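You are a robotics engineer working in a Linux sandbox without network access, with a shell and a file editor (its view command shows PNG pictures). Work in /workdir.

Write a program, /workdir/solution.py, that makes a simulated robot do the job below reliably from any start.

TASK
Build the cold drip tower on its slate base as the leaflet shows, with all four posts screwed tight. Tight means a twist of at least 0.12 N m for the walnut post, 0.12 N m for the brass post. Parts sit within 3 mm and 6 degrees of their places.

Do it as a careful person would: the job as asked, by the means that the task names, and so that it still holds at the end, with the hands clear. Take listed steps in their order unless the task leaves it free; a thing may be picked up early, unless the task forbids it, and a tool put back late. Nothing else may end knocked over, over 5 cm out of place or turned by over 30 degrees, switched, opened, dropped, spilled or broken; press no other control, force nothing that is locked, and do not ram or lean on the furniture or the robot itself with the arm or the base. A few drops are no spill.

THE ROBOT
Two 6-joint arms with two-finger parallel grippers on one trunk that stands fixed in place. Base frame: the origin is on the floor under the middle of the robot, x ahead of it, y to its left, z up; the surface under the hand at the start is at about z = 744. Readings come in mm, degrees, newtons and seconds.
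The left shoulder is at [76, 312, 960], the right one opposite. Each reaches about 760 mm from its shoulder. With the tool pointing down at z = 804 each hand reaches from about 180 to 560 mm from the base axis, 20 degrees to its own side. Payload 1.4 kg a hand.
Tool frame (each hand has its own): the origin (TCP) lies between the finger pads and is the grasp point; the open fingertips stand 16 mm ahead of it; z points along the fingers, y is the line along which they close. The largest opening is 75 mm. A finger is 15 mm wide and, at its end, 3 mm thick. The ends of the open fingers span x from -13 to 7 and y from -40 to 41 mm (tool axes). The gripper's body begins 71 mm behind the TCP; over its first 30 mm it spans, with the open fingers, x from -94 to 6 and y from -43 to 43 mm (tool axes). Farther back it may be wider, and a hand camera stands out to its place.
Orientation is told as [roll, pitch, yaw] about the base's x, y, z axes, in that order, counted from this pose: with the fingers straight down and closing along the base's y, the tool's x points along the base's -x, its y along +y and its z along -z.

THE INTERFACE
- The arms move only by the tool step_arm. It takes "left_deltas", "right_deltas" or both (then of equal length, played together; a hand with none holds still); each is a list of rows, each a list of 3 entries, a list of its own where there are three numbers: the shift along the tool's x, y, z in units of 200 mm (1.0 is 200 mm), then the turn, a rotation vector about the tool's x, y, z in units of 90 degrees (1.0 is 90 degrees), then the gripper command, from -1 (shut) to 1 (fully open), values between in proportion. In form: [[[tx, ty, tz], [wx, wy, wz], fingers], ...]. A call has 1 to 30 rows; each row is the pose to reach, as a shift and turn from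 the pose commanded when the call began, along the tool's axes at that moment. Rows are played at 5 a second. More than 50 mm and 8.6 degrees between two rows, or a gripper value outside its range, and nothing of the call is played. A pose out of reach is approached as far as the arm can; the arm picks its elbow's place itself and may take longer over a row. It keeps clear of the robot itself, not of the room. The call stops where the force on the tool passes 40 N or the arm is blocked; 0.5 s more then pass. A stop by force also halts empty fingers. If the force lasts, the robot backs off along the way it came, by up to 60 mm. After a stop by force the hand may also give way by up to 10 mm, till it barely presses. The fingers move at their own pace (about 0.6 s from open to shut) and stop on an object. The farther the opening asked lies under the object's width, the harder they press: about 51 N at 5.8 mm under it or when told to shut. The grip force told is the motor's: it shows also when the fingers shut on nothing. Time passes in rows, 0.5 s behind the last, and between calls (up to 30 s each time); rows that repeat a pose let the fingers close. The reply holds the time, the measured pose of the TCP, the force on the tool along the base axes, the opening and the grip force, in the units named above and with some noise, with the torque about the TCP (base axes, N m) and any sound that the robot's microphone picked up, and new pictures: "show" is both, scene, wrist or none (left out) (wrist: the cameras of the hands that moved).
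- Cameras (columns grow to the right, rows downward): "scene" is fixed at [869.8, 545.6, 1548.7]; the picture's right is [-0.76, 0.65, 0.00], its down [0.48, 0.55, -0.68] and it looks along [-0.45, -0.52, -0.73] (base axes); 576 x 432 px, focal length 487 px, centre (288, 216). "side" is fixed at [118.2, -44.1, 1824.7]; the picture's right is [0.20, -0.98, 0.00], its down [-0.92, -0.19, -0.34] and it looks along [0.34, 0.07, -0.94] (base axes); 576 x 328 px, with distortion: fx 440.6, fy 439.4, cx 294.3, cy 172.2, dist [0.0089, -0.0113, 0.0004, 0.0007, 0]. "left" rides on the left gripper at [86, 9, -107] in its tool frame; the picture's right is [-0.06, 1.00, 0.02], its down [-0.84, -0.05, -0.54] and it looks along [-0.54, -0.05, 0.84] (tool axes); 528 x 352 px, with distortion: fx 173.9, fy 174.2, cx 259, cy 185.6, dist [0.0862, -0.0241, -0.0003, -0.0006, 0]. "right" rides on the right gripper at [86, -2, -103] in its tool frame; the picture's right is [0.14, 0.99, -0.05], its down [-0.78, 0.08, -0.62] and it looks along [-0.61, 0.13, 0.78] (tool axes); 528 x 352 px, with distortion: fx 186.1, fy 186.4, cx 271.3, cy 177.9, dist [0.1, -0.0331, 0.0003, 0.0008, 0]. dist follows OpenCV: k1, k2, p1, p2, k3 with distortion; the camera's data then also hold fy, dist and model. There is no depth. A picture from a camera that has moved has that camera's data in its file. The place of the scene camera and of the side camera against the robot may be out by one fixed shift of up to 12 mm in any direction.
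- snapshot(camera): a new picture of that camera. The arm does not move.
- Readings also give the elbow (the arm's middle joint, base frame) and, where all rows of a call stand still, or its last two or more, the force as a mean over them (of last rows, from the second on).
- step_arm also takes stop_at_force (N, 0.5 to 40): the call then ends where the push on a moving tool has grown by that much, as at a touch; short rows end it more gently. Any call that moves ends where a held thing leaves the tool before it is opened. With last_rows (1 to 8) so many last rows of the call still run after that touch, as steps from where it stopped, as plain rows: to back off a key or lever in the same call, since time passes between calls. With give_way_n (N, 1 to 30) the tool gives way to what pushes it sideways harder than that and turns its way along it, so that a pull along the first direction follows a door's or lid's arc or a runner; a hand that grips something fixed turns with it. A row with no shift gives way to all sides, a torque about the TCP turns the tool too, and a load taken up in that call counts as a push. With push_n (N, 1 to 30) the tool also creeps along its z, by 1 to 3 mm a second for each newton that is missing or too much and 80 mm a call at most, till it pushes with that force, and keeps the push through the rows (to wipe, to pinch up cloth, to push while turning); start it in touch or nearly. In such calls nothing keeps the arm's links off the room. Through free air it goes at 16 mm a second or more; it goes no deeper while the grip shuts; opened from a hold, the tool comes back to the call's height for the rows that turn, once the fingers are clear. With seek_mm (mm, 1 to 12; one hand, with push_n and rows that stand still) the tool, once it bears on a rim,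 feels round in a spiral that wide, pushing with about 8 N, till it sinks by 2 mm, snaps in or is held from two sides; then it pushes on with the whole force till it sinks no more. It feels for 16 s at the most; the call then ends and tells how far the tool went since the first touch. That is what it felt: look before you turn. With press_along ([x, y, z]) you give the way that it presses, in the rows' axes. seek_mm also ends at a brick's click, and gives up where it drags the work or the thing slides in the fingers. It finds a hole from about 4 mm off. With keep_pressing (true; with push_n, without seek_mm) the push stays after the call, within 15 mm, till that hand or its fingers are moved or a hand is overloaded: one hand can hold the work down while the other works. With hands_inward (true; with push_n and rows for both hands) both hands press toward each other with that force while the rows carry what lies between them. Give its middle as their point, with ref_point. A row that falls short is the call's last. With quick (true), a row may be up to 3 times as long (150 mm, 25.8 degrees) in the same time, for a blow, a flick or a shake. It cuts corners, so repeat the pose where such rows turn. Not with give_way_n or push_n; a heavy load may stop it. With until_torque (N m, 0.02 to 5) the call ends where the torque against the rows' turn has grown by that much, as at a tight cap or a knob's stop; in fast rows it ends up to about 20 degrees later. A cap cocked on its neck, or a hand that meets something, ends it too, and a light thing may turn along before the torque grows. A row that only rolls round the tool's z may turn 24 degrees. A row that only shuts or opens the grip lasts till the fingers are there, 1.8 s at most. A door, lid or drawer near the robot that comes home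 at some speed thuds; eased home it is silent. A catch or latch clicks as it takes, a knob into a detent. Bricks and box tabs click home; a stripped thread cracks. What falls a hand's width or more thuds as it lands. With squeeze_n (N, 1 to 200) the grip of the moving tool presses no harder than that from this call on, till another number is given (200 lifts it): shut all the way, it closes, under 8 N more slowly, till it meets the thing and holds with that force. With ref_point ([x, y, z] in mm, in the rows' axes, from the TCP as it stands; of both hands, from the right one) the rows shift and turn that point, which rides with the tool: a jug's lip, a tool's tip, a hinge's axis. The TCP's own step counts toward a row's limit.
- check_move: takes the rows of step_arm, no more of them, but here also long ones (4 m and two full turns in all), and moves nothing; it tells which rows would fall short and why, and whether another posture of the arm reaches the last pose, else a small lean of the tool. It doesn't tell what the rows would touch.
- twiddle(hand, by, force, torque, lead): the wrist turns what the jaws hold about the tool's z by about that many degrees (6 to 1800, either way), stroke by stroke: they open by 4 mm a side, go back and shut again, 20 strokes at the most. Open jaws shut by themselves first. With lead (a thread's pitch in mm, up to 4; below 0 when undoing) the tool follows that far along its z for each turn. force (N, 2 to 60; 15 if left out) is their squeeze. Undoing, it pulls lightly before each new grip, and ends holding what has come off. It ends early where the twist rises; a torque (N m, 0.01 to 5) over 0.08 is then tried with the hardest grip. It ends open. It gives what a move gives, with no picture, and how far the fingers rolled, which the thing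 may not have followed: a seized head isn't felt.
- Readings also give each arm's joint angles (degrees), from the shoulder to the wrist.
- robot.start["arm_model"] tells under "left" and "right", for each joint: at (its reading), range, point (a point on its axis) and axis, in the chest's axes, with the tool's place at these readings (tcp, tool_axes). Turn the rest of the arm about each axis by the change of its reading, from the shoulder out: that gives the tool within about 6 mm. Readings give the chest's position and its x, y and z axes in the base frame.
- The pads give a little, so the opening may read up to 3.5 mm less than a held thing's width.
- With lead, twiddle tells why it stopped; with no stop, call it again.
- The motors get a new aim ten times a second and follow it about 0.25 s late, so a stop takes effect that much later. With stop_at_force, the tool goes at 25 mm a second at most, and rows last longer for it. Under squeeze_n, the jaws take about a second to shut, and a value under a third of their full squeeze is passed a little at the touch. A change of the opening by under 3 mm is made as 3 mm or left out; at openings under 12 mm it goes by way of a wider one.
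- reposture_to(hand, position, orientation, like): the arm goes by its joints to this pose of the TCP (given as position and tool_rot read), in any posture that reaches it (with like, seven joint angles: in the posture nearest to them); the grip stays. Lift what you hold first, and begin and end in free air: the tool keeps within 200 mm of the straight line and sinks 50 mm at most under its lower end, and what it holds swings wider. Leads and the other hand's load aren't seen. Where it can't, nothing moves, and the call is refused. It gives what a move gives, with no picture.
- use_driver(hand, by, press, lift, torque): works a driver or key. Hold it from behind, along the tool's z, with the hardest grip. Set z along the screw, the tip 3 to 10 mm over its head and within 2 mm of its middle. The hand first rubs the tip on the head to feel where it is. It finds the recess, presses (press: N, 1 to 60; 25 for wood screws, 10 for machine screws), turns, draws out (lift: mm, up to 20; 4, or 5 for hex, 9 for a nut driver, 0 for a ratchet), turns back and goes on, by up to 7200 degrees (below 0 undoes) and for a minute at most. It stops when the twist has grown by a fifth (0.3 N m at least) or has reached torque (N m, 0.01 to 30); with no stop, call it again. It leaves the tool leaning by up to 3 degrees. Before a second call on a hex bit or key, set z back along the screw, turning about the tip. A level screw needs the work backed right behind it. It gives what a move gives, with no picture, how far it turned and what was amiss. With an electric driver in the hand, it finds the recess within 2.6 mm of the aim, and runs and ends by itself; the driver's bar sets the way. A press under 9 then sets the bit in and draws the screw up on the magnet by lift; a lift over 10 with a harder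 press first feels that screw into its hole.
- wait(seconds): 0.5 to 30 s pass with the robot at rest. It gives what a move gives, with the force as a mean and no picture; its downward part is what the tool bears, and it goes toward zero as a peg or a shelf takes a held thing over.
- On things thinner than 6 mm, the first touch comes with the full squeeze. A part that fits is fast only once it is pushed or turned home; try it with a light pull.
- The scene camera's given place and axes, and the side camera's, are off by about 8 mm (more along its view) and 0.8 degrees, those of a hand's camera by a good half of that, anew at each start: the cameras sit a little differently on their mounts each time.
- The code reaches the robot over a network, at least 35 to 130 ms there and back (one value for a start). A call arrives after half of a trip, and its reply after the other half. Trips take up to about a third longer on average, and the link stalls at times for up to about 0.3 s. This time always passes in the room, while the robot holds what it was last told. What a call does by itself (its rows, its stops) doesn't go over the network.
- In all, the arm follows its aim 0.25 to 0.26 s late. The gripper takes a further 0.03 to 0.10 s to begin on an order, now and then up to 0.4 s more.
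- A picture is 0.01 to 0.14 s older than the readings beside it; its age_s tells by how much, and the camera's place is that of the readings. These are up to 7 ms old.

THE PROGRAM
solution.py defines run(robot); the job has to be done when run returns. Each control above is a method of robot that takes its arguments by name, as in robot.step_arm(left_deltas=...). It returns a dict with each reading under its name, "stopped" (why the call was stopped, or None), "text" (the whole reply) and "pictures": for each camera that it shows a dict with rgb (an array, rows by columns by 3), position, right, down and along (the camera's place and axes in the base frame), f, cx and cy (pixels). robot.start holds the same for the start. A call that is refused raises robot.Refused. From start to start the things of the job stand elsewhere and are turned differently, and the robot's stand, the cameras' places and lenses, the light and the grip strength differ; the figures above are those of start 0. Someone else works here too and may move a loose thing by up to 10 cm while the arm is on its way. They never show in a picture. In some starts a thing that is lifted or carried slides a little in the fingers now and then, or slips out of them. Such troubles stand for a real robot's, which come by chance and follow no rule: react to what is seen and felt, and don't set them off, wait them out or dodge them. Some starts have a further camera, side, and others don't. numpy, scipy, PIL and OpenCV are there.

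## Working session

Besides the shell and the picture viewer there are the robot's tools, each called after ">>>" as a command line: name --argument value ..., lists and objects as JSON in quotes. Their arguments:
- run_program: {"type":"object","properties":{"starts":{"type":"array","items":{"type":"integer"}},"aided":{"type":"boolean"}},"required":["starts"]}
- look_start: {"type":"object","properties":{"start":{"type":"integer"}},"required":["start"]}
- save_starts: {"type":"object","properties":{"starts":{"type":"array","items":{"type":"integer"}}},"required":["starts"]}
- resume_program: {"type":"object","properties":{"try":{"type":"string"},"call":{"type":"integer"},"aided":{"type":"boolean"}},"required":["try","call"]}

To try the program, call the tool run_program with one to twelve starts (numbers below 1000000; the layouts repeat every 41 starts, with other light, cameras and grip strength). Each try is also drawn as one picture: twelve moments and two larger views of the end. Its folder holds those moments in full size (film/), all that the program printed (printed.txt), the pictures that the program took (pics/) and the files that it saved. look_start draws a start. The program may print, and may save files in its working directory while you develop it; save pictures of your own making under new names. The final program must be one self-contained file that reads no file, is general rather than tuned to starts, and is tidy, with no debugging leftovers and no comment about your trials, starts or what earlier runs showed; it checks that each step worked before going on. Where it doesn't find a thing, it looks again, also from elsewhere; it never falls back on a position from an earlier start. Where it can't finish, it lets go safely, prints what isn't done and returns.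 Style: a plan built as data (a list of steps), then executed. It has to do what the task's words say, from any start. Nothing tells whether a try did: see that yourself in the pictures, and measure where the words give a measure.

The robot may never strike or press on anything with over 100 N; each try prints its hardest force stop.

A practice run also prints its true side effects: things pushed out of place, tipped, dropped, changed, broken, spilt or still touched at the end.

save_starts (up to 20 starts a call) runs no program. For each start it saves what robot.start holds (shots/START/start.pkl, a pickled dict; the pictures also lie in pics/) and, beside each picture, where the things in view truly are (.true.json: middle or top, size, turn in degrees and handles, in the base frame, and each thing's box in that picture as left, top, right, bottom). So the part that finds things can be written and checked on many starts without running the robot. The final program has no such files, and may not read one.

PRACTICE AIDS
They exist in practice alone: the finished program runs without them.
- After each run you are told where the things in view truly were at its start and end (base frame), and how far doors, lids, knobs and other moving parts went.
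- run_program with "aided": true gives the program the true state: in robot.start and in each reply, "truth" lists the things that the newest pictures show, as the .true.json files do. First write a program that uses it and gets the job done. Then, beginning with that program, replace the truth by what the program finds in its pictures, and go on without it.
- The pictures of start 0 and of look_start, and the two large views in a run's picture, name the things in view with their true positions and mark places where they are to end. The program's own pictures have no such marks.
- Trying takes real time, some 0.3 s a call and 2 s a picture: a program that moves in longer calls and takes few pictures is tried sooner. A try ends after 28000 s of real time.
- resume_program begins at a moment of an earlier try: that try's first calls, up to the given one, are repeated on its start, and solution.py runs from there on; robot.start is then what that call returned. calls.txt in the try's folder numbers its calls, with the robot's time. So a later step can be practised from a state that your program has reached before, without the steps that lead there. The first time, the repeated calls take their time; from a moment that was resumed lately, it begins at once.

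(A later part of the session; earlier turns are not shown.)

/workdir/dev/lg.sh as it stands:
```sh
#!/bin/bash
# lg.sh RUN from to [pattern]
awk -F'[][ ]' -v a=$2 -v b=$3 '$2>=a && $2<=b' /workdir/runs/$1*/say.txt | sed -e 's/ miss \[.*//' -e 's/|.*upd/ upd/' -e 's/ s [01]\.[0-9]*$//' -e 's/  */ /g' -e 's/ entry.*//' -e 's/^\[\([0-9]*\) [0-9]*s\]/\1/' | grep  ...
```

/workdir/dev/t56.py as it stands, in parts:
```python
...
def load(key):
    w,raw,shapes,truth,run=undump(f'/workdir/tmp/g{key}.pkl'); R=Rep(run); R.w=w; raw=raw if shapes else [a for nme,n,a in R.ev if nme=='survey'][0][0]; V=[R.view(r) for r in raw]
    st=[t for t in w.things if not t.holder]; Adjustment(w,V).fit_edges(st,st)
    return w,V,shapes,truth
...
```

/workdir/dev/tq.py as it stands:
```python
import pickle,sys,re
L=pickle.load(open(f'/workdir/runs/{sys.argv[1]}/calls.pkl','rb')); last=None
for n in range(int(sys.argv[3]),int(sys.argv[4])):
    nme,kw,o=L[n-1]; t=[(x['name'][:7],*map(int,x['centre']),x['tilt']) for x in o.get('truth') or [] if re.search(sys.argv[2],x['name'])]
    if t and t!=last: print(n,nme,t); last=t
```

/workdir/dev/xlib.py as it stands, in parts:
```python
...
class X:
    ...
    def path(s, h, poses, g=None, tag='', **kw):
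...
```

View /workdir/runs/031_start529/film.png

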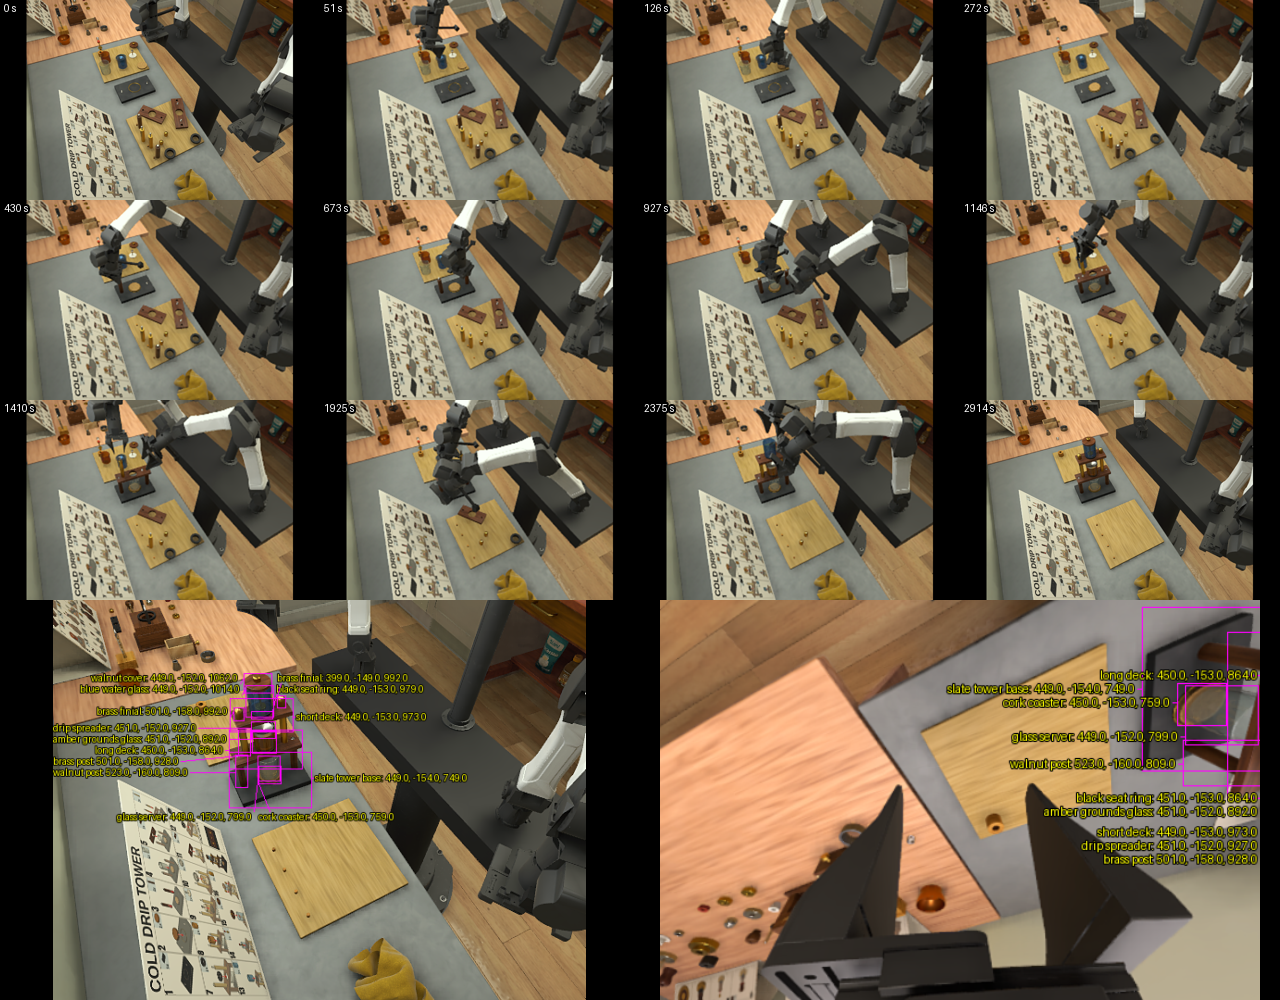

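View /workdir/runs/031_start517/film.png

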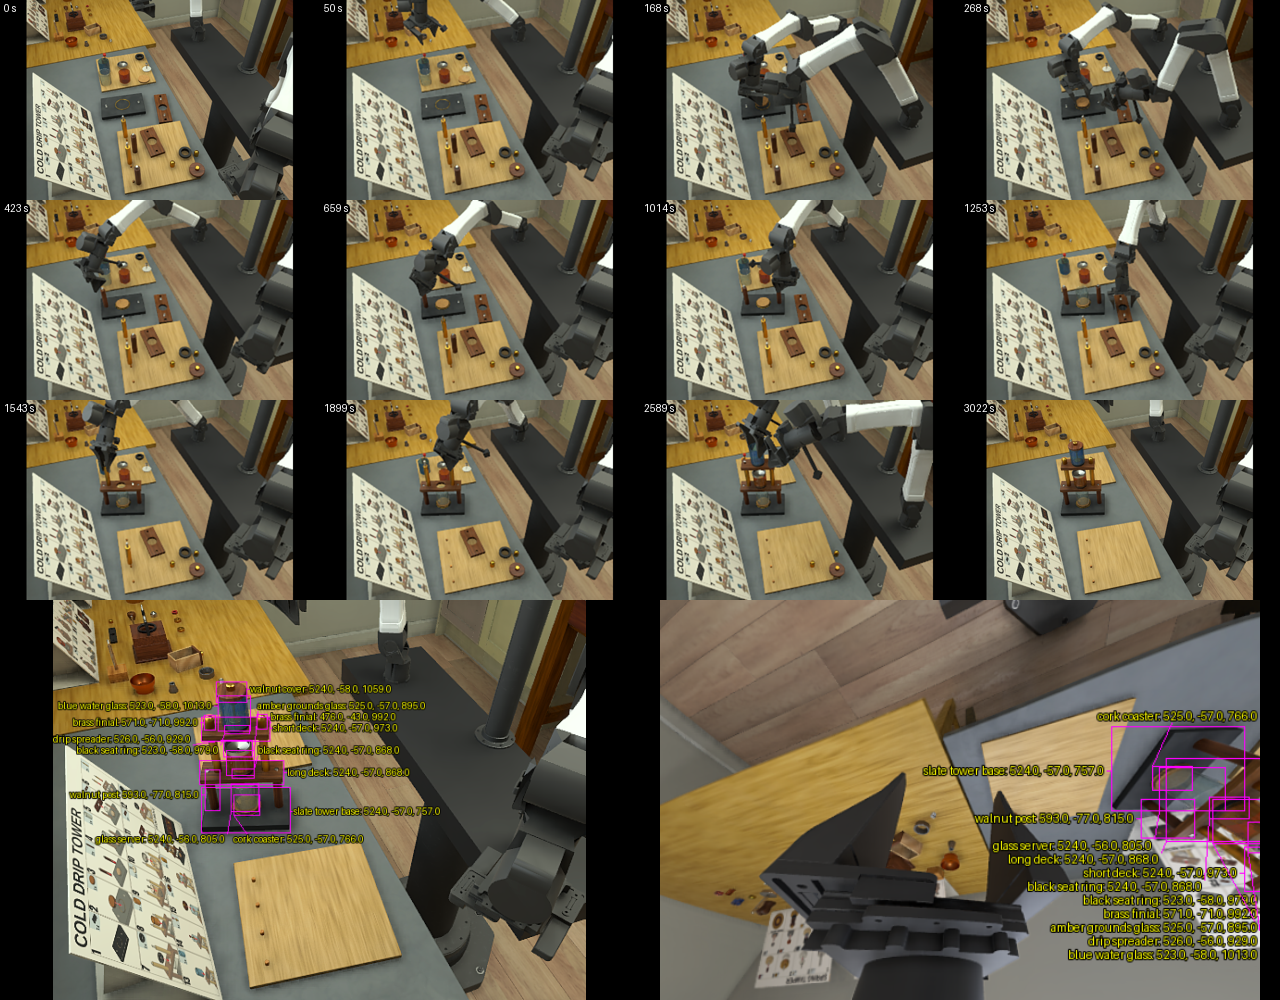

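```bash
cd /workdir; ls runs/031_start529/pics | grep png | tail -75 | tr '\n' ' '; cat > dev/t93.py <<'E'
import pickle,sys,glob,numpy as np,os,collections
np.set_printoptions(precision=2,suppress=True,linewidth=200)
D=collections.defaultdict(list)
for d in sorted(sum([glob.glob(f'/workdir/runs/{a}') for a in sys.argv[1:]],[])):
    if not os.path.exists(d+'/calls.pkl') or 'DONE second finial' not in open(d+'/say.txt').read(): continue
    L=pickle.load(open(d+'/calls.pkl','rb')); T={}
    for _,_,o in L:
        for x in o.get('truth') or []:
            k=x['name']
            if 'ring' in k: k='upper' if x['centre'][2]>930 else 'lower' if x['centre'][2]>830 else 'loose'
            if k in('upper','lower') and np.hypot(*(np.array(x['centre'])-T['slate tower base'])[:2])>5: continue
            T[k]=np.array(x['centre'])
    for a,b in [('long deck','slate tower base'),('lower','long deck'),('amber grounds glass','lower'),('white filter','amber grounds glass'),('drip spreader','amber grounds glass'),('white filter','slate tower base'),('drip spreader','slate tower base'),('short deck','slate tower base'),('upper','short deck'),('blue water glass','upper'),('drip nozzle','blue water glass'),('walnut cover','blue water glass'),('walnut cover','slate tower base'),('glass server','slate tower base')]:
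        e=(T[a]-T[b])[:2]
        if np.hypot(*e)<8: D[a,b].append(e)
for k,v in D.items():
    r2=(np.array(v)**2).sum(1); print(f'{str(k):52}',len(v),'rms',np.sqrt(max(r2.mean()-1/3,0)).round(2),sorted(collections.Counter(r2.astype(int).tolist()).items()))
E
python3 dev/t93.py '02[3-9]*' '030*'
```

```text
636_right.png 641_left.png 642_right.png 647_right.png 653_right.png 658_right.png 671_right.png 674_left.png 677_right.png 678_left.png 681_right.png 682_left.png 685_right.png 686_left.png 690_right.png 691_left.png 694_right.png 695_left.png 698_right.png 699_left.png 704_right.png 705_left.png 714_left.png 717_left.png 720_left.png 726_right.png 729_right.png 732_right.png 737_right.png 742_right.png 747_right.png 756_right.png 762_right.png 763_left.png 772_left.png 775_left.png 778_left.png 781_left.png 786_left.png 789_right.png 790_left.png 793_right.png 794_left.png 798_right.png 799_left.png 802_right.png 803_left.png 806_right.png 807_left.png 812_right.png 813_left.png 818_right.png 823_right.png 828_right.png 839_right.png 845_right.png 846_left.png 849_right.png 850_left.png 853_right.png 854_left.png 857_right.png 858_left.png 863_right.png 864_left.png 871_right.png 886_right.png 900_right.png 913_right.png 926_right.png 940_right.png 953_right.png 966_right.png 979_right.png 993_right.png ('long deck', 'slate tower base')                    62 rms 0.0 [(0, 48), (1, 13), (2, 1)]
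('lower', 'long deck')                               62 rms 0.72 [(0, 21), (1, 29), (2, 12)]
('amber grounds glass', 'lower')                     62 rms 0.68 [(0, 21), (1, 33), (2, 8)]
('white filter', 'amber grounds glass')              62 rms 0.0 [(0, 50), (1, 8), (2, 2), (4, 2)]
('drip spreader', 'amber grounds glass')             62 rms 0.63 [(0, 27), (1, 27), (2, 7), (4, 1)]
('white filter', 'slate tower base')                 62 rms 1.21 [(0, 4), (1, 28), (2, 21), (4, 4), (5, 5)]
('drip spreader', 'slate tower base')                62 rms 1.32 [(0, 8), (1, 22), (2, 20), (4, 6), (5, 3), (8, 1), (9, 1), (10, 1)]
('short deck', 'slate tower base')                   62 rms 0.51 [(0, 28), (1, 31), (2, 3)]
('upper', 'short deck')                              62 rms 0.77 [(0, 18), (1, 31), (2, 13)]
('blue water glass', 'upper')                        62 rms 0.75 [(0, 19), (1, 30), (2, 13)]
('drip nozzle', 'blue water glass')                  62 rms 0.0 [(0, 44), (1, 16), (2, 2)]
('walnut cover', 'blue water glass')                 62 rms 0.56 [(0, 29), (1, 26), (2, 7)]
('walnut cover', 'slate tower base')                 62 rms 1.85 [(0, 3), (1, 13), (2, 9), (4, 12), (5, 18), (8, 2), (9, 3), (10, 2)]
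('glass server', 'slate tower base')                 62 rms 1.23 [(0, 13), (1, 24), (2, 12), (4, 6), (5, 5), (8, 1), (10, 1)]
```

```bash
cd /workdir; python3 - <<'E'
import pickle,glob,numpy as np,os
for d in sorted(glob.glob('/workdir/runs/02[3-9]*')+glob.glob('/workdir/runs/030*')):
    if 'DONE drip spreader' not in open(d+'/say.txt').read(): continue
    L=pickle.load(open(d+'/calls.pkl','rb')); T={x['name']:x for _,_,o in L for x in o.get('truth') or []}
    F={x['name']:x for _,_,o in L[::-1] for x in o.get('truth') or []}
    f,g=T['white filter'],T['amber grounds glass']; e=np.subtract(f['centre'],g['centre'])
    if np.hypot(*e[:2])>1.1 or f['size']!=F['white filter']['size'] or f['tilt']: print(d[-12:],e,f,F['white filter']['size'],g['foot_top_z'] if 'foot_top_z' in g else g)
E
bash dev/lg.sh 030_start437 1380 1480 'STEP|MISFIT white|lower|feel|DONE|grip' | cut -c1-150; python3 dev/tq.py 030_start437 'filter|amber' 1350 1550 | tail -30; ls runs/031_start529/pics | grep png | sort -n | tail -80 | tr '\n' ' '
```

```text
023_start205 [2. 0. 6.] {'name': 'white filter', 'centre': [501.0, -84.0, 914.0], 'size': [48.0, 48.0, 43.0], 'yaw': -78.0, 'tilt': 0, 'foot_top_z': [892.0, 936.0]} [48.0, 48.0, 43.0] [873.0, 943.0]
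024_start196 [0. 1. 6.] {'name': 'white filter', 'centre': [310.0, 64.0, 895.0], 'size': [45.0, 45.0, 41.0], 'yaw': 5.0, 'tilt': 1, 'foot_top_z': [874.0, 916.0]} [45.0, 45.0, 41.0] [857.0, 922.0]
026_start266 [1. 1. 5.] {'name': 'white filter', 'centre': [465.0, 16.0, 916.0], 'size': [48.0, 48.0, 43.0], 'yaw': 172.0, 'tilt': 0, 'foot_top_z': [895.0, 938.0]} [48.0, 48.0, 43.0] [876.0, 946.0]
027_start309 [1. 1. 6.] {'name': 'white filter', 'centre': [441.0, -34.0, 917.0], 'size': [48.0, 48.0, 44.0], 'yaw': -159.0, 'tilt': 0, 'foot_top_z': [895.0, 939.0]} [48.0, 48.0, 44.0] [876.0, 947.0]
030_start437 [2. 0. 6.] {'name': 'white filter', 'centre': [391.0, -57.0, 915.0], 'size': [48.0, 48.0, 44.0], 'yaw': 29.0, 'tilt': 0, 'foot_top_z': [893.0, 937.0]} [48.0, 48.0, 44.0] [874.0, 944.0]
1380 lower r 10 0 [ 0.8 -0.2 -0.8 -0.2 0.1 -0. ] 13.3
1382 lower r 10 0 [ 0.4 0.2 -1. -0.3 0.1 -0. ] 13.3
1384 MISFIT white_filter held [ 0.8 -0.2 40.4] askew 0.5
1386 lower r 20.0 12.0 [-0.9 -2. -9.7 -1.1 0.9 0.1] 13.3
1388 MISFIT white_filter held [-1.6 -1.7 9.7] askew 1.6
1390 lower r 12.7 2.281 [ 0.7 -0.3 3.3 0.1 -0.3 0. ] 13.3
1392 MISFIT white_filter held [ 0.3 -0.5 -0.5] askew 0.5
1394 lower r 2.5 5.559 [ 0.8 -0.9 2.6 -0. -0.3 -0.2] 13.3
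1396 MISFIT white_filter held [ 0.2 -0.2 -0.4] askew 0.5
1398 lower r 3.6 8.154 [-0.1 0.5 3.5 0. -0.4 0.1] 13.3
1400 MISFIT white_filter held [ 0. -0. -0.5] askew 0.6
1402 lower r 5.5 11.7 [ 0.7 -0.9 5.1 0.5 -0.4 -0.2] 13.3
1404 MISFIT white_filter held [ 0.5 -0. -0.5] askew 0.7
1406 lower r 8.5 16.823 [ 0.1 0. 7.5 0.5 -0.7 -0.1] 13.3
1408 MISFIT white_filter held [ 0.6 -0.1 -0.6] askew 0.9
1414 MISFIT white_filter free [ 1.4 -0.5 -0.6] askew 0.5
1414 DONE white filter 128 s
1414 STEP drip spreader
1414 plan drip_spreader [ 340. -304. 758.] lean 0 right tilt 24 grip 0 merit -12.7 
1419 plan drip_spreader [ 341. -305. 758.] lean 0 right tilt 24 grip 0 merit -12.7 
1435 grip r 0 {'squeeze_n': 20} -> 58.9 17.2
1455 feel r 7 1.0 [-0.6 0.3 -0.3 -0.1 0.1 -0. ] 58.9
1463 DONE drip spreader 76 s
1463 STEP short deck
1463 plan short_deck [375. 145. 757.] lean 0 left tilt 42 grip 0 merit -12.5 
1470 plan short_deck [374. 145. 757.] lean 0 left tilt 42 grip 0 merit -12.4 
1350 step_arm [('amber g', 389, -57, 909, 0), ('white f', 271, -338, 776, 0)]
1354 step_arm [('amber g', 389, -57, 909, 0), ('white f', 271, -337, 776, 0)]
1356 step_arm [('amber g', 389, -57, 909, 0), ('white f', 269, -337, 820, 0)]
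1362 step_arm [('amber g', 389, -57, 909, 0), ('white f', 442, -80, 1054, 28)]
1363 check_move [('amber g', 389, -57, 909, 0), ('white f', 440, -80, 1052, 28)]
1364 step_arm [('amber g', 389, -57, 909, 0), ('white f', 390, -60, 980, 2)]
1368 step_arm [('amber g', 389, -57, 909, 0), ('white f', 389, -58, 977, 1)]
1372 step_arm [('amber g', 389, -57, 909, 0), ('white f', 390, -58, 973, 1)]
1376 step_arm [('amber g', 389, -57, 909, 0), ('white f', 389, -57, 956, 1)]
1378 step_arm [('amber g', 389, -57, 909, 0), ('white f', 389, -56, 954, 1)]
1380 step_arm [('amber g', 389, -57, 909, 0), ('white f', 390, -56, 955, 1)]
1384 snapshot [('amber g', 389, -57, 909, 0), ('white f', 390, -56, 954, 1)]
1386 step_arm [('amber g', 388, -57, 909, 0), ('white f', 388, -58, 925, 2)]
1390 step_arm [('amber g', 389, -57, 909, 0), ('white f', 390, -57, 915, 0)]
1398 step_arm [('amber g', 389, -57, 909, 0), ('white f', 391, -57, 915, 0)]
1402 step_arm [('amber g', 390, -57, 909, 0), ('white f', 391, -57, 915, 1)]
1406 step_arm [('amber g', 390, -56, 909, 0), ('white f', 392, -56, 915, 0)]
1410 step_arm [('amber g', 390, -56, 909, 0), ('white f', 391, -56, 915, 0)]
1455 step_arm [('amber g', 389, -57, 909, 0), ('white f', 391, -57, 915, 0)]
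1510 step_arm [('amber g', 390, -57, 909, 0), ('white f', 391, -57, 915, 0)]
1514 step_arm [('amber g', 389, -57, 909, 0), ('white f', 391, -57, 915, 0)]
1789_right.png 1790_left.png 1795_right.png 1796_left.png 1801_right.png 1806_right.png 1811_right.png 1823_right.png 1826_left.png 1843_right.png 1846_right.png 1849_right.png 1854_right.png 1859_right.png 1864_right.png 1869_right.png 1878_right.png 1881_left.png 1884_right.png 1885_left.png 1888_right.png 1889_left.png 1892_right.png 1893_left.png 1896_right.png 1897_left.png 1902_right.png 1903_left.png 1909_right.png 1912_right.png 1917_right.png 1922_right.png 1933_right.png 1936_left.png 1939_right.png 1940_left.png 1943_right.png 1944_left.png 1947_right.png 1948_left.png 1951_right.png 1952_left.png 1955_right.png 1956_left.png 1961_right.png 1962_left.png 1969_left.png 1974_left.png 1979_left.png 1991_left.png 1994_right.png 1997_left.png 1998_right.png 2001_left.png 2002_right.png 2005_left.png 2006_right.png 2009_left.png 2010_right.png 2013_left.png 2014_right.png 2019_left.png 2020_right.png 2027_right.png 2032_right.png 2037_right.png 2046_right.png 2049_left.png 2052_right.png 2053_left.png 2056_right.png 2057_left.png 2060_right.png 2061_left.png 2064_right.png 2065_left.png 2068_right.png 2069_left.png 2074_right.png 2075_left.png 
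```

```bash
cd /workdir; cmp solution.py runs/031_start529/solution.py && echo same; python3 - <<'E'
import cv2,numpy as np
n='1790_left 1796_left 1885_left 1889_left 1903_left 1940_left'.split()
im=[cv2.putText(cv2.imread(f'/workdir/runs/031_start529/pics/{k}.png')[::-1,::-1].copy(),k,(5,18),0,.6,(0,255,255),2) for k in n]
cv2.imwrite('/workdir/tmp/nozzle529.png',np.vstack([np.hstack(im[:3]),np.hstack(im[3:])]))
E
for d in runs/031*; do echo $d $(grep -c reposture $d/calls.txt) $(grep -v -E " s (check_move|step_arm|snapshot)$" $d/calls.txt | head -8 | tr '\n' '|' | cut -c1-260); done
```

```text
same
runs/031_start502 0
runs/031_start504 2 1405 1999.5 s reposture_to|1406 2000.3 s reposture_to|
runs/031_start508 2 704 974.5 s reposture_to|705 975.3 s reposture_to|
runs/031_start512 0
runs/031_start515 2 1862 2537.4 s reposture_to|1863 2538.2 s reposture_to|
runs/031_start517 0
runs/031_start521 0
runs/031_start526 0
runs/031_start529 2 1760 2518.2 s reposture_to|1761 2519.0 s reposture_to|
runs/031_start531 0
```

View /workdir/tmp/nozzle529.png

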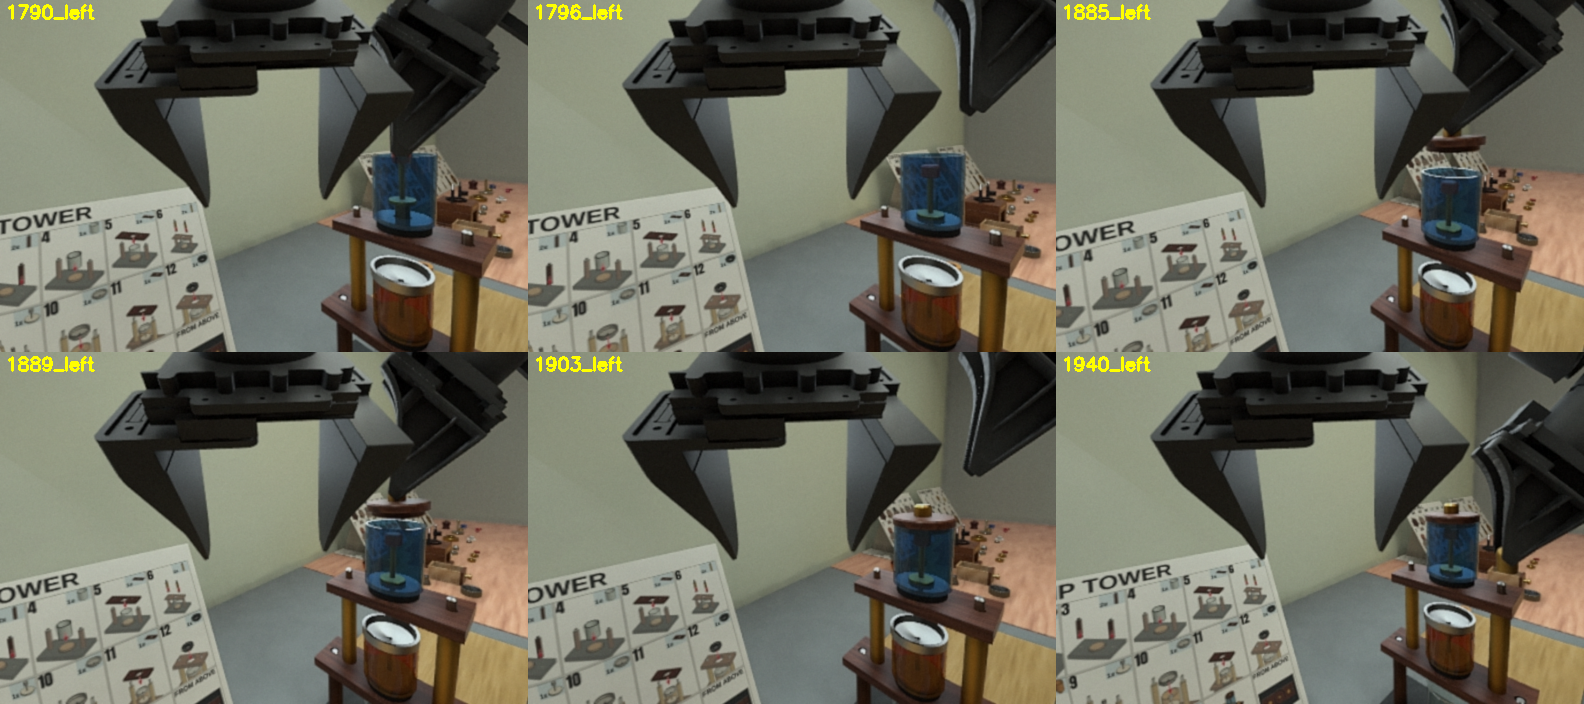

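```bash
cd /workdir; cat > dev/t94.py <<'E'
import cv2,numpy as np,glob,os
rows=[]
for s in (504,508,515,529):
    d=f'/workdir/runs/031_start{s}'
    C=[l.split() for l in open(d+'/calls.txt')]
    snaps=[(int(c[0]),c[1]) for c in C if c[3]=='snapshot']
    P=sorted([p for p in glob.glob(d+'/pics/*.png') if int(os.path.basename(p).split('_')[0])>0],key=lambda p:int(os.path.basename(p).split('_')[0]))
    n=[int(c[0]) for c in C if c[3]=='reposture_to'][0]
    k=sum(a<n for a,_ in snaps); print(s,len(snaps),len(P),n,snaps[k-3:k+10])
    rows.append(np.hstack([cv2.putText(cv2.resize(cv2.imread(P[j])[::-1,::-1],None,fx=.9,fy=.9),f'{s} call {snaps[j][0]} {os.path.basename(P[j])}',(5,18),0,.55,(0,255,255),2) for j in (k-2,k-1,k,k+1)]))
cv2.imwrite('/workdir/tmp/stops031.png',np.vstack(rows))
E
python3 dev/t94.py
```

```text
504 405 405 1405 [(1390, '1978.6'), (1399, '1990.0'), (1402, '1995.7'), (1419, '2020.3'), (1422, '2023.7'), (1425, '2027.1'), (1428, '2029.4'), (1433, '2039.3'), (1436, '2043.6'), (1439, '2047.2'), (1442, '2049.3'), (1447, '2062.7'), (1452, '2068.3')]
508 433 433 704 [(689, '953.5'), (698, '964.8'), (701, '971.2'), (718, '993.6'), (721, '997.4'), (724, '1001.4'), (727, '1006.4'), (732, '1013.8'), (737, '1019.4'), (742, '1025.9'), (751, '1037.4'), (754, '1042.9'), (757, '1046.9')]
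515 439 439 1862 [(1843, '2511.4'), (1848, '2518.2'), (1853, '2524.6'), (1874, '2548.9'), (1877, '2551.9'), (1880, '2554.9'), (1883, '2557.5'), (1888, '2566.6'), (1893, '2574.3'), (1898, '2580.5'), (1909, '2595.2'), (1912, '2601.2'), (1915, '2606.1')]
529 454 454 1760 [(1743, '2492.8'), (1754, '2508.4'), (1757, '2514.3'), (1774, '2536.1'), (1777, '2540.4'), (1780, '2544.3'), (1785, '2553.8'), (1790, '2562.6'), (1795, '2571.9'), (1800, '2578.3'), (1809, '2589.4'), (1812, '2594.9'), (1815, '2601.2')]
```

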